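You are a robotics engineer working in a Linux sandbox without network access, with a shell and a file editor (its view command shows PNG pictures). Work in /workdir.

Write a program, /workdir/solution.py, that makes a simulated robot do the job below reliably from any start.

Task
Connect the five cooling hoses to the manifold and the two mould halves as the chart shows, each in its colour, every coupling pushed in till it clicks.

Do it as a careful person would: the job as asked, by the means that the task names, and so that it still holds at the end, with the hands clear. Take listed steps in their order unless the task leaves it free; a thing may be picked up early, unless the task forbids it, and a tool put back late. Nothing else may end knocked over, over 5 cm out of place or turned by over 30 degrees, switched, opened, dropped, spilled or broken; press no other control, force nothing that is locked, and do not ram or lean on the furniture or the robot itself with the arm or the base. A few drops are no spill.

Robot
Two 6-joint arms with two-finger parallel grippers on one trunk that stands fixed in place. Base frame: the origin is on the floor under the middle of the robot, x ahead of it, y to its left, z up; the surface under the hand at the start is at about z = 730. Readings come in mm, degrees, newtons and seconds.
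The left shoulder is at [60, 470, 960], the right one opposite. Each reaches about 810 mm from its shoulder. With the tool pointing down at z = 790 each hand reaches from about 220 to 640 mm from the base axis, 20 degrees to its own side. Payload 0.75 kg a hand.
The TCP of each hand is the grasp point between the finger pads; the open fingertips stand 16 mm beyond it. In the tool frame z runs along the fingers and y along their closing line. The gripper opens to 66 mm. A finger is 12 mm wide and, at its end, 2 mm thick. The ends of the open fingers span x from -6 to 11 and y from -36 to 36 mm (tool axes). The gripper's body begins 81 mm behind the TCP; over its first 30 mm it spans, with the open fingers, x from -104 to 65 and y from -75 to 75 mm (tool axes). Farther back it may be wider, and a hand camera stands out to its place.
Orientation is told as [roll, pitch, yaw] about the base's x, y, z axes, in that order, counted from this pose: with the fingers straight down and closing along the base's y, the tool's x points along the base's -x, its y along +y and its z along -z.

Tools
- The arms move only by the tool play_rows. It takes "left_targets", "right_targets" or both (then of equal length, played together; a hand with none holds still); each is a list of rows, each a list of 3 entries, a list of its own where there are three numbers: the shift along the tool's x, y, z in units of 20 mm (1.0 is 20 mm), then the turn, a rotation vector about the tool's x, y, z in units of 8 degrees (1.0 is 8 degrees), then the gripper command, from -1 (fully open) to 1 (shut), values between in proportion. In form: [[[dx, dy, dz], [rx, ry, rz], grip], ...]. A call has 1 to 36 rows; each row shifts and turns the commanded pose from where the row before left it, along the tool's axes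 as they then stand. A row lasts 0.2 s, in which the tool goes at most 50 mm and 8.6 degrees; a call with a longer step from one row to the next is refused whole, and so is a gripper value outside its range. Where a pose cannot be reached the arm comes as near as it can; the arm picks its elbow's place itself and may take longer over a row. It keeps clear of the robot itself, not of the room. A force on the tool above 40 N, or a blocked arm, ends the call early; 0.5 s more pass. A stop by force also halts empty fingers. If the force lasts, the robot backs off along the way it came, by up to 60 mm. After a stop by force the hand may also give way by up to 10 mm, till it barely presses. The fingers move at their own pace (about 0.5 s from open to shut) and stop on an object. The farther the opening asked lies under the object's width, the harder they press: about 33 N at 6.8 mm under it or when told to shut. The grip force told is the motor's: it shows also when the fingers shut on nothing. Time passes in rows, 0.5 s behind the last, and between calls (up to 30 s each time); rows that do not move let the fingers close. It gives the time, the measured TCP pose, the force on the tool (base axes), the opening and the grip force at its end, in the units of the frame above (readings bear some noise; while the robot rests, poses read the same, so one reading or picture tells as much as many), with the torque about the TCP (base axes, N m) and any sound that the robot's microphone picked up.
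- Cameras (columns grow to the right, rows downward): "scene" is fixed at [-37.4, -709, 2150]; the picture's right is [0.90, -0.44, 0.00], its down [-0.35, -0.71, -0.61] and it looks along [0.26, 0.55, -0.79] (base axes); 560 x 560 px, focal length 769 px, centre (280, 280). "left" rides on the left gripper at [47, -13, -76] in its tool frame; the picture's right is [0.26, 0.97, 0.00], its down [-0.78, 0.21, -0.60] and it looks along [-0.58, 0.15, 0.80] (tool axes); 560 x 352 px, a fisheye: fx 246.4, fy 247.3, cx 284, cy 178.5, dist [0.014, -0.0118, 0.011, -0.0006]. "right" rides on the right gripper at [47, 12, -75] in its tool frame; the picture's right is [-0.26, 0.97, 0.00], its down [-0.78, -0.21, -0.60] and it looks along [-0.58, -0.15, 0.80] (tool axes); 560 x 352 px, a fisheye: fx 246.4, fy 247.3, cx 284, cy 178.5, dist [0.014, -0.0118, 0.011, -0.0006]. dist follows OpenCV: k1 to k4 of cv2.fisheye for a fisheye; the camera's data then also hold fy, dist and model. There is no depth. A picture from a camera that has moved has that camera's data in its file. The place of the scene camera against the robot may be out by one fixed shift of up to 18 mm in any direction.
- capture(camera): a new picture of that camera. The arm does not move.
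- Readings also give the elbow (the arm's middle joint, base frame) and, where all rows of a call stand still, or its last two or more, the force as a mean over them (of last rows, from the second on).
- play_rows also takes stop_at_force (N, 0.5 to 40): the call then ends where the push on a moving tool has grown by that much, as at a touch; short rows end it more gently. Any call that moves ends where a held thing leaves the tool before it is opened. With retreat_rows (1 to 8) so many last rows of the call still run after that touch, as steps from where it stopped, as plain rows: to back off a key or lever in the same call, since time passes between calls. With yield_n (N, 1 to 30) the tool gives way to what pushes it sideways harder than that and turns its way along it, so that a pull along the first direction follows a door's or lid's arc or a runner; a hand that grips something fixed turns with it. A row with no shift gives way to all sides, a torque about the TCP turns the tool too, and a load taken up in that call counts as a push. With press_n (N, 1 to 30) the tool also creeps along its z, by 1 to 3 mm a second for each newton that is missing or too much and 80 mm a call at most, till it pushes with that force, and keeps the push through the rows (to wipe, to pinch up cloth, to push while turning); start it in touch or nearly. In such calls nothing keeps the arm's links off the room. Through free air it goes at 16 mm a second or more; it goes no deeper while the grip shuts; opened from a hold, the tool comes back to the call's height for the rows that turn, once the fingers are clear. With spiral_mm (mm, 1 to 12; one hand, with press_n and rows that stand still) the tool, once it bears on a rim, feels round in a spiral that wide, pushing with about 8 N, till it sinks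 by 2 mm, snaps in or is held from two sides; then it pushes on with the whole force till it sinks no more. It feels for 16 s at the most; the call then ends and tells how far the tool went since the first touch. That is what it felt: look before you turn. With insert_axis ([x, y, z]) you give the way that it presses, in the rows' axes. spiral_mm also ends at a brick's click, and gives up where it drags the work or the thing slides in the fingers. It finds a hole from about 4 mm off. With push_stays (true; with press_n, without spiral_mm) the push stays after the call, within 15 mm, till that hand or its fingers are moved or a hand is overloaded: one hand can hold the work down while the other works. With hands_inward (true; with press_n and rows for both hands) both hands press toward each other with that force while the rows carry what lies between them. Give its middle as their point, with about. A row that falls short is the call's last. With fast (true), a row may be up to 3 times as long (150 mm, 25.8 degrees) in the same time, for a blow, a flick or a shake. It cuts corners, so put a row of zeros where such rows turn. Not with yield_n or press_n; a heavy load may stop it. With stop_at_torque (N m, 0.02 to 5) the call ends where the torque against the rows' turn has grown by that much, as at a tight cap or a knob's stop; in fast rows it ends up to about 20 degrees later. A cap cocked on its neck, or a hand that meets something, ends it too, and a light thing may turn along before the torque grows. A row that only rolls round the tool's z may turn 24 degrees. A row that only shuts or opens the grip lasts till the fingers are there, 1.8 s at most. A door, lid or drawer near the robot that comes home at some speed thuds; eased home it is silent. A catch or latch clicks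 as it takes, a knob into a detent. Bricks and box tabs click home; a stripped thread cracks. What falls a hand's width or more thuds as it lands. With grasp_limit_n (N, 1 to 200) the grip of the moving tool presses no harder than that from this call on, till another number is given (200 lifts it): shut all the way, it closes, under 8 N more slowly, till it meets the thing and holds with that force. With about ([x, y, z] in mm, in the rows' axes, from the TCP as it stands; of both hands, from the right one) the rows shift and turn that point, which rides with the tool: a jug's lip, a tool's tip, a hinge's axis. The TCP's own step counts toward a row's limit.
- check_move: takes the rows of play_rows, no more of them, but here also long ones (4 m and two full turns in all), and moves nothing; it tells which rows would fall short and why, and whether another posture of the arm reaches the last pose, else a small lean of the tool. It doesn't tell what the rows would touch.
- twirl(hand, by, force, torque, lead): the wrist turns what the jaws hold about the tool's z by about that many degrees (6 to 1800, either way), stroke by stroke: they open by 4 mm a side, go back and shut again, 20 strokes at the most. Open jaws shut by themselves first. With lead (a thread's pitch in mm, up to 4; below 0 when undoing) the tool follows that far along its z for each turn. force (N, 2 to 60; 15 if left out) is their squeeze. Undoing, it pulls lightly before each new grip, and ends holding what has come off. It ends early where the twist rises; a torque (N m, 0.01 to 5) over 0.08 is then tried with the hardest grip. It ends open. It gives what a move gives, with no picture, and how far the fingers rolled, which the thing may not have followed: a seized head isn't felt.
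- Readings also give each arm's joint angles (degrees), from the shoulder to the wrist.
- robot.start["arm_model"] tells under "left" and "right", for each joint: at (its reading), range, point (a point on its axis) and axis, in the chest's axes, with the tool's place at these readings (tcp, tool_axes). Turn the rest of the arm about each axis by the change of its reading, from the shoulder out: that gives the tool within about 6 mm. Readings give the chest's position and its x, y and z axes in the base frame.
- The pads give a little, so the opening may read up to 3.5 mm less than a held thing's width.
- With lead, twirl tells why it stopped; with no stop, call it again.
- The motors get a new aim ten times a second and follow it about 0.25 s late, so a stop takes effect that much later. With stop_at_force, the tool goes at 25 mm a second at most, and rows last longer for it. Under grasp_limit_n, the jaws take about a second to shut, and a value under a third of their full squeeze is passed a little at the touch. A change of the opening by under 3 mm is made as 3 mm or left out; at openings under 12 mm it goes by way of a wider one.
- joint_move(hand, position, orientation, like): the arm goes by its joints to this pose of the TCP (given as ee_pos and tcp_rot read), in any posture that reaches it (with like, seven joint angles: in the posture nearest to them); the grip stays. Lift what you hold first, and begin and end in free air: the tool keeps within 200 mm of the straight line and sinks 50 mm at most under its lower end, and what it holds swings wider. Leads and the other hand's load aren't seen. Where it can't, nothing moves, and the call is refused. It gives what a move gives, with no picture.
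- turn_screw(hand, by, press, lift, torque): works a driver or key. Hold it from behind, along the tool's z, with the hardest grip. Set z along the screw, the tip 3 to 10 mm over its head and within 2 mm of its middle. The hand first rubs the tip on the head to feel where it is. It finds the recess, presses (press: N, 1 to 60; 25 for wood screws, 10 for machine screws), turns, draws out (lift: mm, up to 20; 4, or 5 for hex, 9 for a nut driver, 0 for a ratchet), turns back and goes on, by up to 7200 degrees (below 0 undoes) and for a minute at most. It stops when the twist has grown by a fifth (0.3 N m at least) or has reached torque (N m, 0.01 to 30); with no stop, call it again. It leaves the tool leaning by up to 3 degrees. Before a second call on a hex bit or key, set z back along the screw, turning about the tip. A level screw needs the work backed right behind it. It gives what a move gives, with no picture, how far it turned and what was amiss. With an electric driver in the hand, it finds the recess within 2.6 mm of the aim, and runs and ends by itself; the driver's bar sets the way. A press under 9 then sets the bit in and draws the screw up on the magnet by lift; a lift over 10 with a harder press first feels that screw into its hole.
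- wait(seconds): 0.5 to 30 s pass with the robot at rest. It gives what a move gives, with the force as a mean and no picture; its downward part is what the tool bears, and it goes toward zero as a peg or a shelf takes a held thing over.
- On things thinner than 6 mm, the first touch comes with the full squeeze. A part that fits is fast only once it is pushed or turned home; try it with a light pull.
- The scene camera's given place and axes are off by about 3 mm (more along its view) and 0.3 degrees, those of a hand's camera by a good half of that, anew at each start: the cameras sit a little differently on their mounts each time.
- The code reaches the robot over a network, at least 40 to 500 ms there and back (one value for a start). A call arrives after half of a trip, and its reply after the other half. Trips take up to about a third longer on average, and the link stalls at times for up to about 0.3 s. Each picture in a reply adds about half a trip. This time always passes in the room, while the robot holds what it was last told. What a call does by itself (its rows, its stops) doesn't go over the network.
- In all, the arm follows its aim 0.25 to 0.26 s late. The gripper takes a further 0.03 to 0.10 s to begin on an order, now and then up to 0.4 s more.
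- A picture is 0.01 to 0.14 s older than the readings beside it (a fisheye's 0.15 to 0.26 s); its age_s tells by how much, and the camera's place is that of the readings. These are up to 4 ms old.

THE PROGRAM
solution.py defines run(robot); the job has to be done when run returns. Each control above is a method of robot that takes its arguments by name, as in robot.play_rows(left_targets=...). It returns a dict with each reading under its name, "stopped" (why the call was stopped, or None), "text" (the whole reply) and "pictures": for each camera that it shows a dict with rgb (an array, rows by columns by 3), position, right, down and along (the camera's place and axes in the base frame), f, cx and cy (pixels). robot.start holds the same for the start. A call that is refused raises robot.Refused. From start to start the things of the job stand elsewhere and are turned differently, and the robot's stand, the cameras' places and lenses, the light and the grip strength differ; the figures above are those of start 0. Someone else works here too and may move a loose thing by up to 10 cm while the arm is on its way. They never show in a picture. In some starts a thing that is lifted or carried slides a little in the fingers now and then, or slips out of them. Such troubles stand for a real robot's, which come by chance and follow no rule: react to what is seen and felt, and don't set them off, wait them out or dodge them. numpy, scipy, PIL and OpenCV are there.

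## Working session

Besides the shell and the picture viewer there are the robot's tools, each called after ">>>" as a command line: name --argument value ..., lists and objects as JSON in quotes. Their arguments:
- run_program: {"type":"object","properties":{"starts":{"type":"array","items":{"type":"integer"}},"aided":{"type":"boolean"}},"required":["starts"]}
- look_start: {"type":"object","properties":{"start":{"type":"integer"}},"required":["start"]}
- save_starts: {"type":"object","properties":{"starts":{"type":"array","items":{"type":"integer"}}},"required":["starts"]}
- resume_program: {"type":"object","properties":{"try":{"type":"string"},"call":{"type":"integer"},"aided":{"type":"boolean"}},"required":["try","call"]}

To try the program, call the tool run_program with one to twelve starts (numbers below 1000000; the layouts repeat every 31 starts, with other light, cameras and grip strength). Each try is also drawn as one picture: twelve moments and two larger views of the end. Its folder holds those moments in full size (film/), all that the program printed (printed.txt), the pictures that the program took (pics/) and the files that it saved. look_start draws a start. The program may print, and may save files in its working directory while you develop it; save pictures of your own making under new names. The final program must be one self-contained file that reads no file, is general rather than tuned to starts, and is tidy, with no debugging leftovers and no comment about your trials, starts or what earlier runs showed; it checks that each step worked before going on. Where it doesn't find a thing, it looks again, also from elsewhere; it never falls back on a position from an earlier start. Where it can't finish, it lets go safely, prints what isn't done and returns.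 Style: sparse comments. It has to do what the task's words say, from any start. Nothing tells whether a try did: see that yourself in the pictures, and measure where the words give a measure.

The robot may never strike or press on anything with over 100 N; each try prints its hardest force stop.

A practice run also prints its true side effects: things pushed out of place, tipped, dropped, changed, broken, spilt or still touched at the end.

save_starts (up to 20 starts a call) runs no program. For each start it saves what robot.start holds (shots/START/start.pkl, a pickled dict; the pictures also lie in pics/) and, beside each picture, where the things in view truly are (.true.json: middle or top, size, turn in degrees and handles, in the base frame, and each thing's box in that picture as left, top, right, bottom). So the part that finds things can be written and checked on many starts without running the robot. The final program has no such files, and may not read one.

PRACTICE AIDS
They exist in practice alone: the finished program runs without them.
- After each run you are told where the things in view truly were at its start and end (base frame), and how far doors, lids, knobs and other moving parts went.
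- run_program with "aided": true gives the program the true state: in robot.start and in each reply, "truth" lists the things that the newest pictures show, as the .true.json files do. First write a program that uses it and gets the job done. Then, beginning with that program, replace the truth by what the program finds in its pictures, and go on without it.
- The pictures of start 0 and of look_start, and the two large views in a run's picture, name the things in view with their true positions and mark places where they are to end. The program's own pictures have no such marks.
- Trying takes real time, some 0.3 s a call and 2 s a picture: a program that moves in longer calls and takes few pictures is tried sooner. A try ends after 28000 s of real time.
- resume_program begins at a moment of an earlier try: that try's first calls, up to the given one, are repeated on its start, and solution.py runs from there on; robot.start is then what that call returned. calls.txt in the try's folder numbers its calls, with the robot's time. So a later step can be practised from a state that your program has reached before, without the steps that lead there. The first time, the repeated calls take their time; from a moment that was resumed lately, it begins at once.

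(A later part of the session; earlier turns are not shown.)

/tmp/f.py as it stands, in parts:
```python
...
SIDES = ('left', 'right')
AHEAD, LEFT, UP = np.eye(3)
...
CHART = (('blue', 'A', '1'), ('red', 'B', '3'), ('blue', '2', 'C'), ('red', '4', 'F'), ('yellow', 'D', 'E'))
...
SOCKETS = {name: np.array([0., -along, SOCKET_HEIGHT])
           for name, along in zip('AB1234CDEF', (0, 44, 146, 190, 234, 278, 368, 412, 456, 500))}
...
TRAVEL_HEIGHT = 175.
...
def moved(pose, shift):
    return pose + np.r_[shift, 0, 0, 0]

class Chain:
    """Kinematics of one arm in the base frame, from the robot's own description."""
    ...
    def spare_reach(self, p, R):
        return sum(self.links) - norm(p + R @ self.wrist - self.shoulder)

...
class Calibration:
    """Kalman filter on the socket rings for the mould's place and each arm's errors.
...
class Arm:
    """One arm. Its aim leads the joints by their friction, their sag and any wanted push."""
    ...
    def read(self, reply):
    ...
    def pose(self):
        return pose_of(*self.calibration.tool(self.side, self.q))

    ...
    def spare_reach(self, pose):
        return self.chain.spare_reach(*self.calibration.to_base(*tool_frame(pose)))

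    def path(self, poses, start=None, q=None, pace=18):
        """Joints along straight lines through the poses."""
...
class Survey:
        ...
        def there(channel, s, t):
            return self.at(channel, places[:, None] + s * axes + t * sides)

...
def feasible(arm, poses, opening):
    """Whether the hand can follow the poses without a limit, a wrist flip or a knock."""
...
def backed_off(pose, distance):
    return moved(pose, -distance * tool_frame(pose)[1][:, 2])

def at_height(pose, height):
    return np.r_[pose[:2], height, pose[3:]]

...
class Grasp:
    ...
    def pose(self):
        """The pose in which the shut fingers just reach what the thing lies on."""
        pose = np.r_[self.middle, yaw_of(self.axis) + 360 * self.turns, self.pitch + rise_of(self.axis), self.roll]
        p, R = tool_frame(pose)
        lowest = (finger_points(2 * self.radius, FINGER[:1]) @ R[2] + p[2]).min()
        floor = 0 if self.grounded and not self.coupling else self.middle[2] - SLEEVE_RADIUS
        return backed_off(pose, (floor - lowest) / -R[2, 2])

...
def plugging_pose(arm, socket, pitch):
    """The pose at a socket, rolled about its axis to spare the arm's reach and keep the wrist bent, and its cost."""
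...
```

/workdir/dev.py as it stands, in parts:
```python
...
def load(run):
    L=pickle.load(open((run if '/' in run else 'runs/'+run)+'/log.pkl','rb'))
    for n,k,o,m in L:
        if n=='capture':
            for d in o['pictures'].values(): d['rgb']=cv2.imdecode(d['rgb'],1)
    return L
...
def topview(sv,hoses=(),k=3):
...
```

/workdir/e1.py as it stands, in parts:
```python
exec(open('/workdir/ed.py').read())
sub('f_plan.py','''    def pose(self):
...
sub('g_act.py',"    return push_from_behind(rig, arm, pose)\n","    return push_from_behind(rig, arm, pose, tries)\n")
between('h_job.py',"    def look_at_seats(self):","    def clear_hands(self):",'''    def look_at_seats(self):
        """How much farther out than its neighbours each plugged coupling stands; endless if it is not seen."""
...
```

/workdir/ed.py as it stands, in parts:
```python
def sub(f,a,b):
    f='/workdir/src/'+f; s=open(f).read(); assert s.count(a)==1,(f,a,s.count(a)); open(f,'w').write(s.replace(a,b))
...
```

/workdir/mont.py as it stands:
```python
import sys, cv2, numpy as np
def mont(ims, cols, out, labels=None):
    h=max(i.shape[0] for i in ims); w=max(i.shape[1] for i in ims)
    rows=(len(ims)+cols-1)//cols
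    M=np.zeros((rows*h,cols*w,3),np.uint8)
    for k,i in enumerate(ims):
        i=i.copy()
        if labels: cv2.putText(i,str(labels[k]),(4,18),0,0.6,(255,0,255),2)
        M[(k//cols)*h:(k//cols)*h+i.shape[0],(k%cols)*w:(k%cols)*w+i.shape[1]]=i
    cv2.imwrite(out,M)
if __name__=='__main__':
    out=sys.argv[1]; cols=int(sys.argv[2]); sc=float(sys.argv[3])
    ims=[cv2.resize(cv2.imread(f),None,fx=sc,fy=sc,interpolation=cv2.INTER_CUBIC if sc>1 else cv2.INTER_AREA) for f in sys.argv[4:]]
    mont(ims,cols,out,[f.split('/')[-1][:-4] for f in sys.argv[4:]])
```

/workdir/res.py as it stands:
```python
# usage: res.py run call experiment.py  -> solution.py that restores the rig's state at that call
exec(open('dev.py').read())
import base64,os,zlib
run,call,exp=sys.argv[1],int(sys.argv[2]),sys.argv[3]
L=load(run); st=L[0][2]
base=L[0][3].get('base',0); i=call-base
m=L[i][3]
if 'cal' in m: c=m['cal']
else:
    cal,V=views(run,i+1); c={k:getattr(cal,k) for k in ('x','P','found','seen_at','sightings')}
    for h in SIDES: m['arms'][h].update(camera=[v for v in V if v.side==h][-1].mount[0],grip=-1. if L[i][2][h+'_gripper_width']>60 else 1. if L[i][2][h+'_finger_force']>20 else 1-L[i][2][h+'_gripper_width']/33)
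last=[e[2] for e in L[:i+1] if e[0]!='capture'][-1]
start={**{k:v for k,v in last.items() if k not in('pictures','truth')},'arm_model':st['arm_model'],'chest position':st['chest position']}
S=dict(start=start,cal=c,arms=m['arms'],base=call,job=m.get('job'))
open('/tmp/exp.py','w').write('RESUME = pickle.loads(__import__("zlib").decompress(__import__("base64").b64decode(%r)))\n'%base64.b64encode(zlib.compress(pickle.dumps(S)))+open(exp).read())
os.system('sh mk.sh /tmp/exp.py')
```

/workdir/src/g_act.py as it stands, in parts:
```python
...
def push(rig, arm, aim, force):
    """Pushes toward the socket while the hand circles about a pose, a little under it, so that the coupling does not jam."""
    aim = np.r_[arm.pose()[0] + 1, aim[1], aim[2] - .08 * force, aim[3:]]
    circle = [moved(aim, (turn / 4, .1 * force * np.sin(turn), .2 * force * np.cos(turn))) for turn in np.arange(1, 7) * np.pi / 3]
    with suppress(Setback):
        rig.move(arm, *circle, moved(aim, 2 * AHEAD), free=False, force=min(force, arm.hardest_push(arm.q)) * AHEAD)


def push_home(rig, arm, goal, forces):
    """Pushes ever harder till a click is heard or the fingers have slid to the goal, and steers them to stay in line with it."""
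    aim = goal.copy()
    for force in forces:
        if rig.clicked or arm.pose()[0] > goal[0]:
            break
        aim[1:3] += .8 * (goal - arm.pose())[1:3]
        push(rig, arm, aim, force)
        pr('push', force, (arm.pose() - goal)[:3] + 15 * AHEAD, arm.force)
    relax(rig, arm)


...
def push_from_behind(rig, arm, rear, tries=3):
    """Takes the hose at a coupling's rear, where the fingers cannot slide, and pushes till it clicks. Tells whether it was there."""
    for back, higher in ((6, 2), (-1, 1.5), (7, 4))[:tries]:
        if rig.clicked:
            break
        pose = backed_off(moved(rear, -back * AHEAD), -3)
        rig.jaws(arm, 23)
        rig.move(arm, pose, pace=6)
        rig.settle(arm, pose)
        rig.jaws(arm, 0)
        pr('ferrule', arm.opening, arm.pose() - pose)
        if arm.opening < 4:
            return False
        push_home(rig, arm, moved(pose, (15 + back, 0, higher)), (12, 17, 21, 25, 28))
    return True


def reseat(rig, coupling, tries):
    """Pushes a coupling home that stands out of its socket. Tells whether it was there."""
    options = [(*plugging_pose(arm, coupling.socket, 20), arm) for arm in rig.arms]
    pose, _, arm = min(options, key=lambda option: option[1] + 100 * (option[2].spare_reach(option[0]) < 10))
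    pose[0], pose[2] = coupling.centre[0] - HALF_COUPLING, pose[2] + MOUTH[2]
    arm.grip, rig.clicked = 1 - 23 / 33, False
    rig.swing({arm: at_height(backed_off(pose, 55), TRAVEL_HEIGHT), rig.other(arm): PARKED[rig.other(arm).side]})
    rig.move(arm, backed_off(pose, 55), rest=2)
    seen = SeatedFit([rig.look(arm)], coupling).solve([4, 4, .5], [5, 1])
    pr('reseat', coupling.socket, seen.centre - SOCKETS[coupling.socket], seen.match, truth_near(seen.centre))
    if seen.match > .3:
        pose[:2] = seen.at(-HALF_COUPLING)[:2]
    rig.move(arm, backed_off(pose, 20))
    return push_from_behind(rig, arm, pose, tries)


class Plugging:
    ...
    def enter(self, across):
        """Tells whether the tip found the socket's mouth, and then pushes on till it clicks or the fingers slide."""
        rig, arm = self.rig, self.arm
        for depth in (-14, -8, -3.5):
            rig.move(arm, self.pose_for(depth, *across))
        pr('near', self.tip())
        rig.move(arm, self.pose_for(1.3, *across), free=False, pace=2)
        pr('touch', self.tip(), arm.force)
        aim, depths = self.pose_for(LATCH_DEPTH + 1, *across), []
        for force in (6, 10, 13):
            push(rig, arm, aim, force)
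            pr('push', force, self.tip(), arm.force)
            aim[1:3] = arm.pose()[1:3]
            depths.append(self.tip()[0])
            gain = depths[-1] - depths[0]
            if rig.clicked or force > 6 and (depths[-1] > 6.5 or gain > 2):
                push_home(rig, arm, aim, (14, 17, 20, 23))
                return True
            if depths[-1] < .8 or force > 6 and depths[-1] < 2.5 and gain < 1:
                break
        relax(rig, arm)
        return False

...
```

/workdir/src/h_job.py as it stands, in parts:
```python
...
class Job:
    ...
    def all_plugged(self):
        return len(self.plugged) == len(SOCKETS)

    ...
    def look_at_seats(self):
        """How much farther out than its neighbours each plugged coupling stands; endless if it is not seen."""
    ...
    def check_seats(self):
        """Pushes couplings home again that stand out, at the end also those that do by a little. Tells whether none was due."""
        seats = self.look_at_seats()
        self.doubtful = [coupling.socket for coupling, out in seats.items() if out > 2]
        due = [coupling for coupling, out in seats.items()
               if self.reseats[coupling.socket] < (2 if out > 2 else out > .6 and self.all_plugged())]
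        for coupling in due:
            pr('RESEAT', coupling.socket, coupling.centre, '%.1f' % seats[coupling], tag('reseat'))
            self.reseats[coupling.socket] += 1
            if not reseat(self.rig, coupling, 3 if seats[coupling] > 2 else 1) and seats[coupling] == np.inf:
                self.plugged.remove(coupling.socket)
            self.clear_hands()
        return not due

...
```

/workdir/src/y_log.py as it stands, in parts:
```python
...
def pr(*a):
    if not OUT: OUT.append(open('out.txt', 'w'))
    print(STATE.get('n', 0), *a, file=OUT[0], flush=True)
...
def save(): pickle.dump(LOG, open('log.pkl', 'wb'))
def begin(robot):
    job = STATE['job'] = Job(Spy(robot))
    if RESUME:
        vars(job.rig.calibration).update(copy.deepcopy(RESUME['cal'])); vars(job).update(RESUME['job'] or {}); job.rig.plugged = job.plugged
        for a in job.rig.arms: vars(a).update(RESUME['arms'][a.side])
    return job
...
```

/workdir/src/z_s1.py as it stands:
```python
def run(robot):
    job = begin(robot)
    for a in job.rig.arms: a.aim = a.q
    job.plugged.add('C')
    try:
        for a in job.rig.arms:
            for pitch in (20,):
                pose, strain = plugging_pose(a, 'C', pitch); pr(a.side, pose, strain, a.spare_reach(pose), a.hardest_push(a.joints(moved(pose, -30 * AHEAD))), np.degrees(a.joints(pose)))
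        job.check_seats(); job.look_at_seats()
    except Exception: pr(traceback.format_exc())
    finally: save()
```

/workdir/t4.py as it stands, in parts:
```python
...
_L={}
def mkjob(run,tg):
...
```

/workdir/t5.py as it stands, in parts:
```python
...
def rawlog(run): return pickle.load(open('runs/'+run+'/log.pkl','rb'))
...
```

```bash
cd /workdir; cat runs/041_start105/out.txt | cut -c1-260 | head -50
```

```text
596 reseat C [-18.3   0.4   0. ] 1.0559198403371086 TRUE [ 6.1  0.7 -2.1] tilt 90
603 ferrule 5.6 [-0.7  0.5 -0.9 -0.5  0.1  0.5]
604 push 12 [ 2.9  0.8  1.1 -0.2  0.5  0.2] [-13.6   5.2   2.5]
605 push 17 0 0 0 [ 4.6 -0.4  1.7 -0.5  0.4  0.2] [-18.2   5.1   3.2] [-5.2  0.8  0.2 -1.9 -1.9  1.2]
606 push 17 0 0 3 [ 4.7 -0.7  1.7  2.3  0.5  0.1] [-20.1   9.    2.3] [-4.8  0.9 -0.3 -2.1 -1.5  1.4]
607 push 17 0 0 -3 [ 4.2 -0.9  1.8 -3.4  0.5  0.2] [-19.8   6.1   1.9] [-5.5  1.  -0.2 -1.4 -1.5  0.3]
608 push 17 0.12 0 0 [ 4.7 -0.7  1.6 -0.4  0.3  0.1] [-16.3   3.3   3.2] [-4.7  1.   0.2 -2.  -1.6  1.2]
609 push 17 -0.12 0 0 [ 4.5 -1.3  1.9 -0.4  0.2 -0. ] [-17.5   5.6   2.6] [-4.8  0.8 -0.2 -2.1 -1.8  1.2]
610 push 17 0 0.15 0 [ 4.8 -1.4  2.2 -0.6  0.3 -0. ] [-21.2   8.4   1.4] [-5.3  0.5 -0.2 -2.3 -1.9  1.6]
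611 push 17 0 -0.15 0 [ 5.  -0.4 -0.5 -0.   0.3  0.3] [-17.1   3.5   4. ] [-5.4  1.   0.2 -1.1 -1.6  0. ]
612 push 17 0 0 0 [ 4.8 -1.2  0.1 -0.5  0.4  0.2] [-14.6  -0.7  -2.8] [-5.4 -0.4 -0.1 -1.6 -1.6  0.7]
613 push 20 0 0 0 [ 5.2 -1.1  0.5 -0.6  0.4  0.2] [-18.7   4.3  -2.1] [-6.1 -0.4 -0.1 -2.2 -1.8  1.2]
614    ** None snap
614 push 20 0 0 3 [ 8.9  1.4  0.9  2.5  0.6 -0. ] [-17.2   3.9   1. ] [-5.3  0.7 -0.3 -2.4 -1.5  1.6]
```

```bash
cd /workdir && cp -r src old/src_1200 && cat ed.py && python3 - <<'P'
exec(open('/workdir/ed.py').read())
g='src/g_act.py'
sub(g,'''def push_home(rig, arm, goal, forces):
    """Pushes ever harder till a click is heard or the fingers have slid to the goal, and steers them to stay in line with it."""
    aim = goal.copy()
    for force in forces:
        if rig.clicked or arm.pose()[0] > goal[0]:
            break
        aim[1:3] += .8 * (goal - arm.pose())[1:3]
        push(rig, arm, aim, force)
        pr('push', force, (arm.pose() - goal)[:3] + 15 * AHEAD, arm.force)
''','''def push_home(rig, arm, goal, pushes):
    """Pushes with each force and twist till a click is heard or the fingers have slid to the goal, and steers them in line with it."""
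    aim = goal.copy()
    for force, twist in pushes:
        if rig.clicked or arm.pose()[0] > goal[0]:
            break
        aim[1:4] = *aim[1:3] + .8 * (goal - arm.pose())[1:3], goal[3] + twist
        push(rig, arm, aim, force)
        pr('push', force, (arm.pose() - goal)[:3] + 15 * AHEAD, arm.force, twist)
''')
sub(g,"(12, 17, 21, 25, 28))","[(12, 0), (17, 0), *product((21, 24, 27), (0, 3, -3))])")
sub(g,"push_home(rig, arm, aim, (14, 17, 20, 23))","push_home(rig, arm, aim, product((14, 17, 20, 23), [0]))")
P
python3 res.py 037_start105 593 src/z_s1.py
```

```text
def sub(f,a,b):
    f='/workdir/src/'+f; s=open(f).read(); assert s.count(a)==1,(f,a,s.count(a)); open(f,'w').write(s.replace(a,b))
def between(f,a,b,new):
    f='/workdir/src/'+f; s=open(f).read(); i=s.index(a); j=s.index(b,i) if b else len(s); open(f,'w').write(s[:i]+new+s[j:])Traceback (most recent call last):
  File "<stdin>", line 3, in <module>
  File "<string>", line 2, in sub
FileNotFoundError: [Errno 2] No such file or directory: '/workdir/src/src/g_act.py'
```

>>> resume_program --try "037_start105" --call 593 --aided true

```text
start 105: the program ran to its end; ended at 1018 s after 35 calls; force stops 0; side effects: none; picture: runs/042_start105/film.png
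truly, at the start (base frame, mm): blue hose middle [286.0, 180.0, 734.0]; blue hose coupling middle [300.0, 413.0, 738.0], turned 177.0 degrees; blue hose coupling middle [275.0, -54.0, 738.0], turned -3.0 degrees; blue hose middle [337.0, 67.0, 734.0]; blue hose coupling middle [317.0, 300.0, 738.0], turned -175.0 degrees; blue hose coupling middle [360.0, -166.0, 738.0], turned 5.0 degrees; red hose middle [405.0, 235.0, 735.0]; red hose coupling middle [434.0, 467.0, 738.0], turned 174.0 degrees; red hose coupling middle [374.0, 3.0, 738.0], turned -8.0 degrees; red hose middle [415.0, -5.0, 736.0]; red hose coupling middle [357.0, 221.0, 738.0], turned -145.0 degrees; red hose coupling middle [452.0, -236.0, 738.0], turned 6.0 degrees; yellow hose middle [451.0, 160.0, 735.0]; yellow hose coupling middle [449.0, 309.0, 738.0], turned 0.0 degrees; yellow hose coupling middle [452.0, 11.0, 738.0], turned -179.0 degrees; green riser block middle [320.0, -345.0, 755.0], turned -90.0 degrees
truly, at the end (base frame, mm): blue hose middle [328.0, 116.0, 756.0]; blue hose coupling middle [260.0, 326.0, 738.0], turned -175.0 degrees; blue hose coupling middle [497.0, 5.0, 775.0], turned 90.0 degrees; blue hose middle [378.0, 295.0, 754.0]; blue hose coupling middle [497.0, 372.0, 775.0], turned 89.0 degrees; blue hose coupling middle [497.0, 226.0, 775.0], turned 94.0 degrees; red hose middle [384.0, 214.0, 761.0]; red hose coupling middle [497.0, 328.0, 775.0], turned -93.0 degrees; red hose coupling middle [496.0, 137.0, 776.0], turned 87.0 degrees; red hose middle [395.0, 14.0, 769.0]; red hose coupling middle [497.0, 95.0, 774.0], turned -93.0 degrees; red hose coupling middle [497.0, -126.0, 775.0], turned -92.0 degrees; yellow hose middle [414.0, -64.0, 766.0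]; yellow hose coupling middle [497.0, -39.0, 775.0], turned 88.0 degrees; yellow hose coupling middle [496.0, -84.0, 775.0], turned 93.0 degrees; green riser block middle [410.0, -345.0, 755.0], turned -90.0 degrees
```

```bash
cd /workdir; cat runs/042_start105/out.txt | cut -c1-260 | head -70
```

```text
593 left [ -17. -368.   46.    0.   20.  -24.] 2.9653869291492336 83.89892130472379 24.241745689998936 [48.2 49.1 72.  -1.1 26.2 52.5]
593 right [ -17. -368.   46.    0.   20.   24.] 3.536582758108967 78.04560679257054 23.613789049993727 [49.7 50.4 68.9 -3.5 28.6 52.3]
596 seats 1 [-13.6   0.7  -0. ] 1.05 A [-13.7   1.2  -0.1] 1.05 B [-13.3   0.6  -0.1] 1.05
599 seats 1 [-12.3   0.5  -0.1] 1.05 3 [-12.7  -0.7   0. ] 1.06 4 [-12.8   1.    0. ] 1.06
602 seats C [-17.2  -0.9  -0.1] 1.05 D [-10.9  -0.8  -0.1] 1.05 E [-12.2  -2.2   0. ] 1.05 F [-12.6  -1.2   0.1] 1.05
602 RESEAT C [ -17.2 -368.9   45.9] 5.1 cpu 1
605 reseat C [-18.3   0.5  -0. ] 1.0560431997987048 TRUE [ 6.   0.6 -2.1] tilt 90
612 ferrule 5.6 [-0.9 -0.1  1.   0.1 -0.5 -0. ]
613 push 12 [-3.2  0.4  2.2] [-13.5   2.5   0.5]
614 push 17 [-1.8 -1.6  1.7] [-21.4   5.3   2.8]
615 push 21 [-1.5 -1.3  0.1] [-21.2   5.5   2.2]
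616    ** None snap
616 push 25 [ 3.2  1.3 -0.3] [-24.7   6.9   1.1]
622 seats 1 [-12.5   0.3  -0. ] 1.05 A [-12.9   1.1  -0.1] 1.05 B [-12.5   0.3  -0.1] 1.05
625 seats 1 [-12.4   0.6  -0.1] 1.05 3 [-12.6  -0.3   0. ] 1.06 4 [-12.9   1.4   0. ] 1.06
628 seats C [-12.1  -1.6  -0.1] 1.05 D [-11.5  -1.1  -0. ] 1.05 E [-12.4  -2.   -0. ] 1.05 F [-13.1  -0.6   0.1] 1.06
```

```bash
cd /workdir && ls runs/037_start105 && sed -n 600,640p runs/037_start105/calls.txt | cut -c1-330; cat rebuild.py
```

```text
calls.txt
film
film.png
log.pkl
pics
printed.txt
solution.py
600 974.1 s play_rows
601 975.7 s play_rows
602 975.8 s capture
603 980.3 s play_rows
604 982.3 s play_rows
605 982.4 s capture
606 983.8 s play_rows
607 984.6 s play_rows
608 986.2 s play_rows
609 987.2 s play_rows
610 988.2 s play_rows
611 989.2 s play_rows
612 990.2 s play_rows
613 992.6 s play_rows
614 994.8 s play_rows
615 997.0 s play_rows
616 999.2 s play_rows
617 1001.5 s play_rows
618 1002.6 s play_rows
619 1003.6 s play_rows
620 1004.7 s play_rows
621 1005.6 s play_rows
622 1006.6 s play_rows
623 1007.7 s play_rows
624 1008.6 s play_rows
625 1011.0 s play_rows
626 1013.2 s play_rows
627 1015.5 s play_rows
628 1017.7 s play_rows
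629 1019.9 s play_rows
630 1021.1 s play_rows
631 1022.1 s play_rows
632 1023.4 s play_rows
633 1024.4 s play_rows
634 1025.5 s play_rows
635 1028.0 s play_rows
636 1030.2 s play_rows
637 1032.5 s play_rows
638 1034.7 s play_rows
639 1036.9 s play_rows
640 1038.1 s play_rows
# rebuild.py RUN : a log.pkl made from the saved pictures of a run without log
exec(open('dev.py').read())
import json,copy
run=sys.argv[1]; n0=int(run.split('start')[1]); st=pickle.load(open('shots/%d/start.pkl'%n0,'rb'))
num=lambda f:int(f.split('/')[-1].split('_')[0])
fs=iter(sorted([f for f in glob.glob('runs/%s/pics/*.png'%run) if num(f)>0],key=num))
names=[l.split()[-1] for l in open('runs/%s/calls.txt'%run)]
cal=Calibration({h:Chain(st['arm_model'][h],np.array(st['chest position'])) for h in SIDES}); arms={h:Arm(h,cal,st) for h in SIDES}
mount={h:View(st['pictures'][h],arms[h].told,66).mount for h in SIDES}
last={k:v for k,v in st.items() if k not in('pictures','text')}
L=[('start',{},st,dict(base=0,cal=None))]; plugged=set(); k=0; tg=None; views=[]; pairs=0
for i,name in enumerate(names):
    def meta(): return dict(tag=tg,cal=copy.deepcopy({n:v for n,v in vars(cal).items() if n!='chains'}),job=dict(plugged=set(plugged),vain_rounds=1),
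        arms={h:dict(lean=np.zeros(6),aim=a.q,sag=np.zeros(6),grip=-1.,laden=False,camera=mount[h][0],farther=0.) for h,a in arms.items()})
    if name!='capture':
        last=dict(last); L.append((name,{},last,meta())); continue
    f=next(fs); h=f.split('_')[-1][:-4]; d=json.load(open(f[:-3]+'json')); d={a:np.array(b) if isinstance(b,list) else b for a,b in d.items()}
    rgb=cv2.imread(f)[...,::-1].copy(); pair=names[i-1]=='capture' or names[i+1:i+2]==['capture']
    C=Rotation.from_matrix(np.array([d['right'],d['down'],d['along']]).T).as_matrix(); R=C@mount[h][1].T; p=d['position']-R@mount[h][0]
    q=cal.chains[h].ik(p,R); q7=np.zeros(7); q7[JOINTS]=np.degrees(q)
    last.update({h+'_ee_pos':p,h+'_tcp_rot':Rotation.from_matrix(R@TOOL_DOWN).as_euler('xyz',degrees=True),h+'_joint angles':q7,h+'_gripper_width':66 if pair else 20})
    a=arms[h]; a.read(last)
    if pair and h=='left':
        if pairs%4==0: k+=pairs>0; tg='survey_%d'%k; views=[]; first=len(L)
        pairs+=1
    elif not pair: tg='other_%d'%k
    L.append((name,dict(camera=h),dict(pictures={h:{**d,'rgb':cv2.imencode('.png',rgb)[1]}}),meta()))
    v=View({**d,'rgb':rgb},a.told,a.opening); v.sockets=cal.observe(v,h,a.q,plugged)
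    if pair:
        views.append(v.mind_blocks())
        if len(views)==8 and k:
            seen={s for w in views for s in w.sockets}
            plugged|={s for s in SOCKETS if s not in seen and SeatedFit(views,seated_in(s)).solve([3,3,3],[2,2]).match>.5}
            for e in L[first:]: e[3]['job']['plugged']=set(plugged)
            print(k,first,sorted(plugged))
pickle.dump(L,open('runs/%s/log.pkl'%run,'wb')); print(cal.x[:4])
```

```bash
cd /workdir && tail -n 40 runs/042_start105/calls.txt | head -30 | cut -c1-330
```

```text
589 953.8 s play_rows
590 956.0 s play_rows
591 957.2 s play_rows
592 958.2 s play_rows
593 961.2 s play_rows
594 963.9 s play_rows
595 965.5 s play_rows
596 965.6 s capture
597 967.7 s play_rows
598 969.3 s play_rows
599 969.4 s capture
600 973.8 s play_rows
601 975.2 s play_rows
602 975.3 s capture
603 979.9 s play_rows
604 981.9 s play_rows
605 982.0 s capture
606 983.5 s play_rows
607 984.2 s play_rows
608 985.8 s play_rows
609 986.8 s play_rows
610 987.8 s play_rows
611 988.8 s play_rows
612 989.8 s play_rows
613 992.0 s play_rows
614 994.2 s play_rows
615 996.5 s play_rows
616 998.7 s play_rows
617 999.9 s play_rows
618 1001.1 s play_rows
```

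```bash
cd /workdir && cat pics.py | head -30; python3 - <<'P'
exec(open('dev.py').read())
np.set_printoptions(precision=2,suppress=True,linewidth=200)
for run in ('037_start105','039_start105','041_start105','042_start105'):
    L=pickle.load(open('runs/%s/log.pkl'%run,'rb')); base=L[0][3]['base']
    for i,e in enumerate(L):
        if e[0]=='capture' and i+base>=593 and e[1]['camera']=='left':
            d=e[2]['pictures']['left']; 
            C=np.array([d['right'],d['down'],d['along']]).T
            if 850<d['position'][2]<915 and abs(d['position'][1])<120: print(run,i+base,np.array(d['position']),Rotation.from_matrix(C).as_euler('xyz',degrees=True), e[3]['cal']['x'][:4])
P
```

```text
# pics.py RUN cols call,call,... | from-to [scale]
import sys,glob,cv2
from mont import mont
run,cols,spec=sys.argv[1:4]
num=lambda f:int(f.split('/')[-1].split('_')[0])
fs=sorted([f for f in glob.glob('runs/%s/pics/*.png'%run) if num(f)>0],key=num)
calls=[int(l.split()[0]) for l in open('runs/%s/calls.txt'%run) if l.split()[-1]=='capture']
assert len(fs)==len(calls),(len(fs),len(calls))
sel=[]
for p in spec.split(','):
    a,b=(map(int,p.split('-')) if '-' in p else (int(p),int(p)))
    sel+=[(c,f) for c,f in zip(calls,fs) if a<=c<=b]
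k=float(sys.argv[4]) if len(sys.argv)>4 else 1
mont([cv2.resize(cv2.imread(f),None,fx=k,fy=k,interpolation=cv2.INTER_AREA) for c,f in sel],int(cols),'v/a.png',['%d %s'%(c,f.split('_')[-1][:-4]) for c,f in sel]); print(len(sel))
037_start105 605 [368.7  31.  889.5] [128.75  29.82 104.64] [501.76 371.93 731.1    0.  ]
037_start105 700 [369.3  28.3 888.4] [128.8   29.97 105.08] [501.77 371.93 731.11   0.  ]
037_start105 748 [371.1  33.4 888.6] [128.44  29.85 104.7 ] [501.77 371.93 731.11   0.  ]
039_start105 605 [368.8  31.1 889.3] [128.48  30.16 104.54] [501.76 371.93 731.1    0.  ]
041_start105 596 [368.2  31.5 893.8] [128.44  30.12 104.27] [501.76 371.93 731.1    0.  ]
042_start105 605 [367.4  30.5 890. ] [128.67  30.47 104.82] [501.76 371.93 731.1    0.  ]
```

```bash
cd /workdir && cat > st21.py <<'P'
exec(open('/workdir/t5.py').read().split("if __name__")[0])
np.set_printoptions(precision=1,suppress=True,linewidth=200)
for run in sys.argv[1:]:
    L=rawlog(run); seen=set(); print(run)
    for i,e in enumerate(L[1:],1):
        t=e[3]['tag']
        if e[0]=='capture' and t and t.startswith('survey') and t not in seen:
            seen.add(t); print('  ',i,t,*[np.degrees(e[3]['arms'][h]['sag']) for h in SIDES], sum(1 for x in L[1:i] if x[0]!='capture' and x[2]['stopped']))
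P
python3 st21.py 036_start63 036_start64 036_start70 035_start79
```

```text
036_start63
   16 survey_1 [-0.1 -0.2  0.   0.9 -0.2 -0.3] [ 0.   0.3 -0.7 -0.   0.2 -0.2] 0
   75 survey_2 [-0.1  0.2 -0.1  0.6 -0.3 -0.7] [-0.4 -0.  -0.3  0.4 -0.  -0.7] 0
   123 survey_3 [ 0.1  0.4 -0.3  0.6  0.4 -0.6] [-0.1  0.5 -0.8  0.3  0.2 -0.4] 0
   168 survey_4 [-0.   0.4 -0.1  0.7 -0.1 -0.4] [-0.4  0.1 -0.5  0.5  0.1 -0.8] 0
   211 survey_5 [ 0.4  0.2 -0.1  0.4  0.2  0.2] [-0.3 -0.1 -0.2  0.1 -0.1 -0.2] 0
   255 survey_6 [ 0.3  0.2 -0.3  0.6  0.2  0. ] [-0.   0.2 -0.5  0.  -0.   0. ] 0
   301 survey_7 [-0.5  0.4 -0.2  0.9 -0.3 -1.2] [-0.1  0.4 -0.9  0.2  0.2 -0.4] 0
   358 survey_8 [-0.2 -0.2 -0.6  0.8  0.4 -0.7] [ 0.2 -0.1  0.1 -0.2 -0.1 -0.3] 0
   394 survey_9 [-0.3  0.6 -0.5  0.9  0.  -0.9] [-0.4 -0.  -0.3  0.3 -0.3 -0.8] 0
   440 survey_10 [-0.   0.3 -0.1  0.7 -0.1 -0.4] [-0.3  0.4 -0.6  0.3 -0.2 -0.6] 0
   487 survey_11 [-0.1  0.3 -0.2  0.7  0.2 -0.4] [-0.   0.1 -0.   0.1  0.  -0.1] 0
036_start64
   18 survey_1 [ 0.2 -0.2 -0.1  0.6  0.1 -0.4] [-0.1  0.3 -0.3  0.2 -0.2 -0.7] 0
   75 survey_2 [ 0.  -0.5 -0.1  0.6 -0.2 -0.6] [-0.3  0.4 -0.4  0.4  0.2 -0.7] 0
   121 survey_3 [-0.  -0.  -0.   0.6  0.2 -0.8] [-0.4  0.4 -0.7  0.6  0.1 -0.4] 0
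   164 survey_4 [-0.  -0.3 -0.   0.8  0.3 -0.8] [-0.1  0.2 -0.1 -0.1 -0.4  0.1] 0
   200 survey_5 [ 0.1 -0.1  0.1  0.6  0.1 -0.2] [-0.2  0.2 -0.2 -0.1 -0.3 -0.2] 0
   245 survey_6 [ 0.2  0.1 -0.1  0.8  0.3 -0.8] [-0.4  0.2 -0.2  0.3 -0.7 -0.6] 0
   290 survey_7 [ 0.3  0.2 -0.4  0.8  0.5 -0.7] [-0.3  0.2 -0.4  0.4 -0.2 -0.5] 0
   334 survey_8 [ 0.6  0.1 -0.1  0.5  0.5  0.1] [-0.2  0.4 -0.5 -0.  -0.1 -0.1] 0
   360 survey_9 [ 0.1 -0.4 -0.2  0.7 -0.2 -0.3] [-0.3  0.2 -0.4  0.6 -0.1 -0.7] 0
   404 survey_10 [ 0.4 -0.1  0.2  0.6  0.2 -0.1] [-0.2  0.2 -0.3  0.3 -0.2 -0.3] 0
   449 survey_11 [0.4 0.1 0.1 0.5 0.1 0.2] [-0.3  0.2 -0.3  0.6 -0.4 -0.4] 0
   495 survey_12 [ 0.4 -0.2 -0.2  0.5 -0.3  0.2] [-0.2  0.2 -0.3  0.5 -0.1 -0.4] 0
   531 survey_13 [ 0.5  0.2 -0.   0.6  0.  -0.1] [-0.2  0.4 -0.7  0.4 -0.1 -0.4] 0Traceback (most recent call last):
  File "/workdir/st21.py", line 4, in <module>
    L=rawlog(run); seen=set(); print(run)
  File "<string>", line 3, in rawlog
FileNotFoundError: [Errno 2] No such file or directory: 'runs/036_start70/log.pkl'
```

```bash
cd /workdir && python3 - <<'P'
exec(open('/workdir/ed.py').read())
g='g_act.py'
sub(g,'''def push_home(rig, arm, goal, forces):
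    """Pushes ever harder till a click is heard or the fingers have slid to the goal, and steers them to stay in line with it."""
    aim = goal.copy()
    for force in forces:
        if rig.clicked or arm.pose()[0] > goal[0]:
            break
        aim[1:3] += .8 * (goal - arm.pose())[1:3]
        push(rig, arm, aim, force)
        pr('push', force, (arm.pose() - goal)[:3] + 15 * AHEAD, arm.force)
''','''def push_home(rig, arm, goal, pushes):
    """Pushes with each force and twist in turn, steering in line, till a click is heard or the fingers have slid to the goal."""
    aim = goal.copy()
    for force, twist in pushes:
        if rig.clicked or arm.pose()[0] > goal[0]:
            break
        aim[1:3] += .8 * (goal - arm.pose())[1:3]
        aim[3] = goal[3] + twist
        push(rig, arm, aim, force)
        pr('push', force, (arm.pose() - goal)[:3] + 15 * AHEAD, arm.force, twist)
''')
sub(g,"(12, 17, 21, 25, 28))","[(12, 0), (17, 0), *product((21, 25, 28), (0, 3, -3))])")
sub(g,"push_home(rig, arm, aim, (14, 17, 20, 23))","push_home(rig, arm, aim, product((14, 17, 20, 23), [0]))")
sub(g,'''def reseat(rig, coupling, tries):
    """Pushes a coupling home that stands out of its socket. Tells whether it was there."""
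    options = [(*plugging_pose(arm, coupling.socket, 20), arm) for arm in rig.arms]
    pose, _, arm = min(options, key=lambda option: option[1] + 100 * (option[2].spare_reach(option[0]) < 10))
''','''def reseat(rig, coupling, tries, visit):
    """Pushes a coupling home that stands out of its socket, with each arm that reaches it in turn. Tells whether it was there."""
    options = sorted(((*plugging_pose(arm, coupling.socket, 20), arm) for arm in rig.arms), key=lambda option: option[1])
    options = [(pose, arm) for pose, _, arm in options if arm.spare_reach(pose) > 30] or [options[0][::2]]
    pose, arm = options[visit % len(options)]
''')
h='h_job.py'
sub(h,"(2 if out > 2 else out > .6 and self.all_plugged())","(4 if out > 2 else out > .6 and self.all_plugged())")
sub(h,'''            self.reseats[coupling.socket] += 1
            if not reseat(self.rig, coupling, 3 if seats[coupling] > 2 else 1) and seats[coupling] == np.inf:
''','''            visit = self.reseats[coupling.socket]
            self.reseats[coupling.socket] += 1
            if not reseat(self.rig, coupling, 3 if seats[coupling] > 2 else 1, visit) and seats[coupling] == np.inf:
''')
P
cat > st22.py <<'P'
exec(open('/workdir/t5.py').read().split("if __name__")[0])
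np.set_printoptions(precision=1,suppress=True,linewidth=200)
import os
done=set()
for run in sorted(os.listdir('runs'))[::-1]:
    if not os.path.exists('runs/%s/log.pkl'%run) or run[:3] not in('036','035','033'): continue
    L=rawlog(run); st=L[0][2]; cal=Calibration({h:Chain(st['arm_model'][h],np.array(st['chest position'])) for h in SIDES}); vars(cal).update(L[-1][3]['cal'])
    key=(round(cal.x[0]/50),round(cal.x[1]/50+.5))
    if key in done: continue
    done.add(key); print(run,cal.x[:4]); arms=[Arm(h,cal,st) for h in SIDES]
    for s in SOCKETS:
        o=[(*plugging_pose(a,s,20),a) for a in arms]
        print('  ',s,*['| %s roll %3.0f strain %4.1f reach %4.0f ok %d'%(a.side,p[5],c,a.spare_reach(p),feasible(a,[at_height(backed_off(p,55),TRAVEL_HEIGHT),backed_off(p,55),moved(p,-25*AHEAD)],23)) for p,c,a in o])
P
python3 st22.py
```

```text
036_start77 [504.5 377.7 729.6   0. ]
   A | left roll   8 strain  0.1 reach  230 ok 1 | right roll -16 strain 10.2 reach -363 ok 0
   B | left roll   0 strain  0.1 reach  225 ok 1 | right roll -16 strain 10.1 reach -322 ok 0
   1 | left roll   0 strain  0.0 reach  176 ok 1 | right roll -16 strain  9.9 reach -229 ok 0
   2 | left roll   0 strain  0.0 reach  149 ok 1 | right roll -16 strain  9.8 reach -190 ok 0
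   3 | left roll   0 strain  0.0 reach  120 ok 1 | right roll -16 strain  9.7 reach -151 ok 0
   4 | left roll  -8 strain  0.2 reach  109 ok 1 | right roll -16 strain  9.5 reach -113 ok 0
   C | left roll -24 strain  2.9 reach   83 ok 1 | right roll  32 strain  3.7 reach   87 ok 1
   D | left roll -32 strain  5.6 reach   69 ok 1 | right roll  24 strain  1.3 reach  100 ok 1
   E | left roll -32 strain  9.2 reach   35 ok 1 | right roll  16 strain  0.4 reach  112 ok 1
   F | left roll  16 strain  9.9 reach -138 ok 0 | right roll   8 strain  0.1 reach  123 ok 1
036_start75 [453.2 424.1 727.6   0. ]
   A | left roll  16 strain  0.4 reach  286 ok 1 | right roll -16 strain 10.7 reach -390 ok 0
   B | left roll   8 strain  0.1 reach  280 ok 1 | right roll -16 strain 10.6 reach -348 ok 0
   1 | left roll   0 strain  0.0 reach  246 ok 1 | right roll -16 strain 10.5 reach -253 ok 0
   2 | left roll   0 strain  0.0 reach  220 ok 1 | right roll -16 strain 10.5 reach -212 ok 0
   3 | left roll   0 strain  0.0 reach  192 ok 1 | right roll -16 strain 10.4 reach -171 ok 0
   4 | left roll   0 strain  0.0 reach  161 ok 1 | right roll -16 strain 10.3 reach -131 ok 0
   C | left roll  -8 strain  0.1 reach  113 ok 1 | right roll  24 strain  5.1 reach   67 ok 1
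   D | left roll -16 strain  1.5 reach  100 ok 1 | right roll  24 strain  2.7 reach  102 ok 1
   E | left roll -24 strain  3.5 reach   86 ok 1 | right roll  16 strain  1.0 reach  116 ok 1
   F | left roll -32 strain  6.1 reach   70 ok 1 | right roll   8 strain  0.1 reach  129 ok 1
036_start71 [499.4 422.9 729.8   0. ]
   A | left roll   8 strain  0.4 reach  248 ok 1 | right roll -16 strain 10.4 reach -404 ok 0
   B | left roll   8 strain  0.1 reach  235 ok 1 | right roll -16 strain 10.3 reach -363 ok 0
   1 | left roll   0 strain  0.0 reach  204 ok 1 | right roll -16 strain 10.2 reach -269 ok 0
   2 | left roll   0 strain  0.0 reach  181 ok 1 | right roll -16 strain 10.1 reach -229 ok 0
   3 | left roll   0 strain  0.0 reach  155 ok 1 | right roll -16 strain 10.0 reach -189 ok 0
   4 | left roll   0 strain  0.0 reach  125 ok 1 | right roll -16 strain  9.8 reach -150 ok 0
   C | left roll -16 strain  0.6 reach  101 ok 1 | right roll  32 strain  6.3 reach   58 ok 1
   D | left roll -24 strain  2.6 reach   88 ok 1 | right roll  24 strain  3.6 reach   73 ok 1
   E | left roll -32 strain  5.4 reach   74 ok 1 | right roll  24 strain  1.3 reach  104 ok 1
   F | left roll -32 strain  8.6 reach   40 ok 1 | right roll  16 strain  0.4 reach  116 ok 1
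035_start58 [455.9 375.6 729.1   0. ]
   A | left roll   8 strain  0.1 reach  276 ok 1 | right roll -16 strain 10.5 reach -344 ok 0
   B | left roll   8 strain  0.1 reach  256 ok 1 | right roll -16 strain 10.5 reach -303 ok 0
   1 | left roll   0 strain  0.0 reach  215 ok 1 | right roll -16 strain 10.3 reach -208 ok 0
   2 | left roll   0 strain  0.0 reach  186 ok 1 | right roll -16 strain 10.2 reach -168 ok 0
   3 | left roll   0 strain  0.0 reach  155 ok 1 | right roll -16 strain 10.1 reach -128 ok 0
   4 | left roll   0 strain  0.0 reach  121 ok 1 | right roll  32 strain  7.6 reach   51 ok 1
   C | left roll -16 strain  1.8 reach   94 ok 1 | right roll  24 strain  2.3 reach  104 ok 1
   D | left roll -24 strain  3.9 reach   80 ok 1 | right roll  16 strain  0.6 reach  118 ok 1
   E | left roll -32 strain  6.4 reach   64 ok 1 | right roll   0 strain  0.1 reach  109 ok 1
   F | left roll  16 strain 10.1 reach -115 ok 0 | right roll   0 strain  0.0 reach  142 ok 1
```

```bash
cd /workdir && python3 - <<'P'
exec(open('/workdir/ed.py').read())
g='g_act.py'
sub(g,'''    options = sorted(((*plugging_pose(arm, coupling.socket, 20), arm) for arm in rig.arms), key=lambda option: option[1])
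    options = [(pose, arm) for pose, _, arm in options if arm.spare_reach(pose) > 30] or [options[0][::2]]
    pose, arm = options[visit % len(options)]
''','''    options = [(arm, *plugging_pose(arm, coupling.socket, 20)) for arm in rig.arms]
    options = [(arm, pose, strain) for arm, pose, strain in options if arm.spare_reach(pose) > 20] or options
    arm, pose, _ = sorted(options, key=lambda option: option[2])[visit % len(options)]
''')
P
cat > src/z_s4.py <<'P'
def run(robot):
    job = begin(robot)
    for a in job.rig.arms: a.aim = a.q
    job.plugged.add('C'); job.reseats['C'] = 1
    try:
        job.check_seats(); job.look_at_seats()
    except Exception: pr(traceback.format_exc())
    finally: save()
P
python3 res.py 037_start105 593 src/z_s4.py
```

```text
(no output)
```

>>> resume_program --try "037_start105" --call 593 --aided true

```text
start 105: the program ran to its end; ended at 1019 s after 34 calls; force stops 0; side effects: none; picture: runs/043_start105/film.png
truly, at the start (base frame, mm): blue hose middle [286.0, 180.0, 734.0]; blue hose coupling middle [300.0, 413.0, 738.0], turned 177.0 degrees; blue hose coupling middle [275.0, -54.0, 738.0], turned -3.0 degrees; blue hose middle [337.0, 67.0, 734.0]; blue hose coupling middle [317.0, 300.0, 738.0], turned -175.0 degrees; blue hose coupling middle [360.0, -166.0, 738.0], turned 5.0 degrees; red hose middle [405.0, 235.0, 735.0]; red hose coupling middle [434.0, 467.0, 738.0], turned 174.0 degrees; red hose coupling middle [374.0, 3.0, 738.0], turned -8.0 degrees; red hose middle [415.0, -5.0, 736.0]; red hose coupling middle [357.0, 221.0, 738.0], turned -145.0 degrees; red hose coupling middle [452.0, -236.0, 738.0], turned 6.0 degrees; yellow hose middle [451.0, 160.0,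 735.0]; yellow hose coupling middle [449.0, 309.0, 738.0], turned 0.0 degrees; yellow hose coupling middle [452.0, 11.0, 738.0], turned -179.0 degrees; green riser block middle [320.0, -345.0, 755.0], turned -90.0 degrees
truly, at the end (base frame, mm): blue hose middle [326.0, 116.0, 755.0]; blue hose coupling middle [259.0, 324.0, 738.0], turned -177.0 degrees; blue hose coupling middle [497.0, 5.0, 775.0], turned 89.0 degrees; blue hose middle [378.0, 295.0, 754.0]; blue hose coupling middle [497.0, 372.0, 775.0], turned 89.0 degrees; blue hose coupling middle [497.0, 226.0, 775.0], turned 94.0 degrees; red hose middle [384.0, 214.0, 761.0]; red hose coupling middle [497.0, 328.0, 775.0], turned -93.0 degrees; red hose coupling middle [496.0, 137.0, 776.0], turned 87.0 degrees; red hose middle [395.0, 14.0, 769.0]; red hose coupling middle [497.0, 95.0, 774.0], turned -93.0 degrees; red hose coupling middle [497.0, -126.0, 775.0], turned -92.0 degrees; yellow hose middle [414.0, -64.0, 766.0]; yellow hose coupling middle [497.0, -39.0, 775.0], turned 88.0 degrees; yellow hose coupling middle [496.0, -84.0, 775.0], turned 93.0 degrees; green riser block middle [410.0, -345.0, 755.0], turned -90.0 degrees
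```

```bash
cd /workdir; cat runs/043_start105/out.txt | cut -c1-260 | head -70
```

```text
596 seats 1 [-12.6   0.4  -0. ] 1.05 A [-12.9   1.2  -0.1] 1.05 B [-12.4   0.4  -0.1] 1.05
599 seats 1 [-12.4   0.4  -0.1] 1.05 3 [-12.6  -0.7   0. ] 1.06 4 [-12.8   1.2   0. ] 1.06
602 seats C [-16.3  -0.5  -0.1] 1.06 D [-9.9 -0.5  0. ] 1.06 E [-11.3  -1.7   0. ] 1.06 F [-12.   -0.7   0.1] 1.06
602 RESEAT C [ -16.3 -368.5   45.9] 4.3 cpu 2
605 reseat C [-19.1  -0.7  -0.2] 1.056901984904973 TRUE [ 6.8  1.8 -1.9] tilt 90
610 ferrule 5.6 [-0.7  1.  -0.2 -0.3 -0.2  0.3]
611 push 12 [-3.4  0.7  1.4] [-11.3  -1.7   1.1] 0
612 push 17 [-1.6  1.7  0.8] [-18.7  -4.2  -0.9] 0
613 push 21 [-0.4  1.1  0.1] [-23.6  -7.2   2. ] 0
614 push 21 [-0.4  0.  -0.5] [-21.7  -5.8   2.2] 3
615    ** None snap
615 push 21 [ 2.8 -0.9  0. ] [-22.9  -7.5   0.3] -3
621 seats 1 [-12.9   0.5  -0. ] 1.05 A [-13.1   1.3  -0.1] 1.05 B [-12.7   0.5  -0.1] 1.05
624 seats 1 [-12.4   0.5  -0.1] 1.05 3 [-12.8  -0.4   0. ] 1.06 4 [-12.9   1.4   0. ] 1.06
627 seats C [-10.5   0.1  -0. ] 1.05 D [-9.6 -0.6  0. ] 1.06 E [-11.   -2.2   0.1] 1.06 F [-11.6  -1.4   0.1] 1.06
```

```bash
cd /workdir && python3 - <<'P'
exec(open('/workdir/ed.py').read())
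sub('g_act.py',"aim[3] = goal[3] + twist\n","aim[3] = goal[3] + twist * np.sign(arm.chain.shoulder[1])\n")
P
cat dev.py | head -40; ls runs/*/log.pkl | tr '\n' ' '; du -sh runs; df -h . | tail -1
```

```text
import glob,pickle,sys,time
for f in sorted(glob.glob('/workdir/src/[a-w]_*.py')): exec(compile(open(f).read(),f,'exec'))
from mont import mont
np.set_printoptions(linewidth=200,suppress=True,precision=1)
def told(o,h): return np.array(o[h+'_ee_pos']),Rotation.from_euler('xyz',o[h+'_tcp_rot'],degrees=True).as_matrix()@TOOL_DOWN
def old_views(run):
    L=pickle.load(open(run+'/log.pkl','rb')); st=L[0][2]
    K={h:Chain(st['arm_model'][h],np.array(st['chest position'])) for h in SIDES}; cal=Calibration(K); out=[]
    for e in L:
        n,k,o=e[:3]
        if n!='capture': last=o; continue
        h=k['camera']
        if h=='scene': continue
        q=K[h].ik(*told(last,h),np.radians(np.array(last[h+'_joint angles'])[JOINTS]))
        v=View(o['pictures'][h],told(last,h),last[h+'_gripper_width']); v.rgb=o['pictures'][h]['rgb']; v.side=h; v.q=q; v.truth=o.get('truth')
        v.before=cal.place(v,h,q).project(cal.RINGS)
        v.seen=cal.observe(v,h,q); out.append(v)
    return cal,out
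def overlay(v):
    im=v.rgb[...,::-1].copy(); cs,_=cv2.findContours(v.free.astype(np.uint8),cv2.RETR_LIST,cv2.CHAIN_APPROX_NONE); cv2.drawContours(im,cs,-1,(0,255,0),1)
    for m,s,p in v.rings(): cv2.circle(im,tuple(np.int32(m+.5)),int(s/2+3),dict(grey=(255,255,255),red=(0,0,255),blue=(255,0,0))[p],1)
    for n,u in zip(SOCKETS,v.project(Calibration.RINGS)): cv2.circle(im,tuple(np.int32(u+.5)),1,(0,255,0) if n in v.seen else (255,0,255),-1)
    return im
def mapim(v):
    return np.clip(v.maps@np.array([[0,0,255],[255,60,0],[0,255,255]],np.float32),0,255).astype(np.uint8)
def load(run):
    L=pickle.load(open((run if '/' in run else 'runs/'+run)+'/log.pkl','rb'))
    for n,k,o,m in L:
        if n=='capture':
            for d in o['pictures'].values(): d['rgb']=cv2.imdecode(d['rgb'],1)
    return L
def views(run,upto=10**9):
    L=load(run); st=L[0][2]
    cal=Calibration({h:Chain(st['arm_model'][h],np.array(st['chest position'])) for h in SIDES}); arms={h:Arm(h,cal,st) for h in SIDES}; out=[]
    base=L[0][3].get('base',0)
    if L[0][3].get('cal'): vars(cal).update(L[0][3]['cal'])
    for i,(n,k,o,m) in enumerate(L[:upto]):
        if n!='capture':
            for a in arms.values(): a.read(o)
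            continue
runs/003_start1/log.pkl runs/004_start3/log.pkl runs/004_start4/log.pkl runs/004_start7/log.pkl runs/005_start1/log.pkl runs/006_start1/log.pkl runs/007_start1/log.pkl runs/008_start1/log.pkl runs/009_start4/log.pkl runs/010_start1/log.pkl runs/011_start0/log.pkl runs/011_start22/log.pkl runs/011_start7/log.pkl runs/012_start22/log.pkl runs/012_start7/log.pkl runs/013_start1/log.pkl runs/013_start7/log.pkl runs/014_start1/log.pkl runs/015_start0/log.pkl runs/015_start15/log.pkl runs/015_start22/log.pkl runs/015_start7/log.pkl runs/016_start7/log.pkl runs/017_start7/log.pkl runs/018_start7/log.pkl runs/019_start1/log.pkl runs/019_start7/log.pkl runs/020_start0/log.pkl runs/020_start24/log.pkl runs/021_start0/log.pkl runs/027_start45/log.pkl runs/027_start46/log.pkl runs/027_start53/log.pkl runs/027_start62/log.pkl runs/028_start41/log.pkl runs/028_start46/log.pkl runs/028_start47/log.pkl runs/028_start60/log.pkl runs/029_start46/log.pkl runs/029_start50/log.pkl runs/029_start54/log.pkl runs/029_start67/log.pkl runs/029_start68/log.pkl runs/029_start69/log.pkl runs/030_start33/log.pkl runs/030_start42/log.pkl runs/030_start44/log.pkl runs/030_start50/log.pkl runs/030_start54/log.pkl runs/030_start68/log.pkl runs/031_start32/log.pkl runs/031_start33/log.pkl runs/031_start34/log.pkl runs/031_start52/log.pkl runs/031_start55/log.pkl runs/031_start59/log.pkl runs/032_start55/log.pkl runs/033_start35/log.pkl runs/033_start39/log.pkl runs/033_start40/log.pkl runs/033_start43/log.pkl runs/033_start48/log.pkl runs/033_start49/log.pkl runs/034_start48/log.pkl runs/035_start51/log.pkl runs/035_start56/log.pkl runs/035_start57/log.pkl runs/035_start58/log.pkl runs/035_start61/log.pkl runs/035_start79/log.pkl runs/036_start63/log.pkl runs/036_start64/log.pkl runs/036_start65/log.pkl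 runs/036_start66/log.pkl runs/036_start71/log.pkl runs/036_start73/log.pkl runs/036_start74/log.pkl runs/036_start75/log.pkl runs/036_start76/log.pkl runs/036_start77/log.pkl runs/037_start105/log.pkl runs/037_start110/log.pkl runs/039_start105/log.pkl runs/040_start105/log.pkl runs/041_start105/log.pkl runs/042_start105/log.pkl runs/043_start105/log.pkl 9.5G	runs
/dev/vda        252G   12G   70G  15% /
```

```bash
cd /workdir && cat > t27.py <<'P'
# cache the hoses of the surveys at which the order is open
exec(open('t4.py').read().split("if __name__=='__main__':\n  ims")[0])
import os
def pr(*a): pass
for run in sys.argv[1:]:
    L=rawlog(run); _L.clear(); _L[run]=L; tags=[]
    for e in L[1:]:
        t=e[3]['tag']
        if e[0]=='capture' and t and t.startswith('survey') and t not in tags:
            p=e[3]['job']['plugged']
            if all((a in p)==(b in p) for _,a,b in CHART) and len(p)<=6: tags.append(t)
    out=[]
    for t in tags:
        try: job=mkjob(run,t[7:])
        except Exception as e: print(run,t,e); continue
        im=cv2.resize(topview(job.survey,job.hoses),None,fx=.6,fy=.6,interpolation=cv2.INTER_AREA)
        out.append(dict(name=run+':'+t[7:],hoses=[(h.colour,[vars(e) for e in h.ends],h.line,h.sure) for h in job.hoses],plugged=job.plugged,vain=job.vain_rounds,
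            cal={n:v for n,v in vars(job.rig.calibration).items() if n!='chains'},start={k:v for k,v in L[0][2].items() if k!='pictures'},im=cv2.imencode('.png',im)[1]))
    pickle.dump(out,open('/tmp/ord/%s.pkl'%run,'wb')); print(run,len(out),flush=True)
P
mkdir -p /tmp/ord; R=$(ls runs/03[13567]*/log.pkl | cut -d/ -f2); A=$(echo "$R" | awk 'NR%2==0'); B=$(echo "$R" | awk 'NR%2==1'); (OMP_NUM_THREADS=1 timeout 570 python3 t27.py $A > /tmp/a.txt 2>&1 &) ; OMP_NUM_THREADS=1 timeout 570 python3 t27.py $B > /tmp/b.txt 2>&1; sleep 2; cat /tmp/a.txt /tmp/b.txt
```

```text
031_start33 4
031_start52 4
031_start59 3
033_start39 7
033_start43 4
033_start49 4
035_start56 5
035_start58 5
035_start79 6
036_start64 5
036_start66 6
031_start32 4
031_start34 6
031_start55 5
033_start35 7
033_start40 4
033_start48 4
035_start51 6
035_start57 5
035_start61 6
036_start63 4
```

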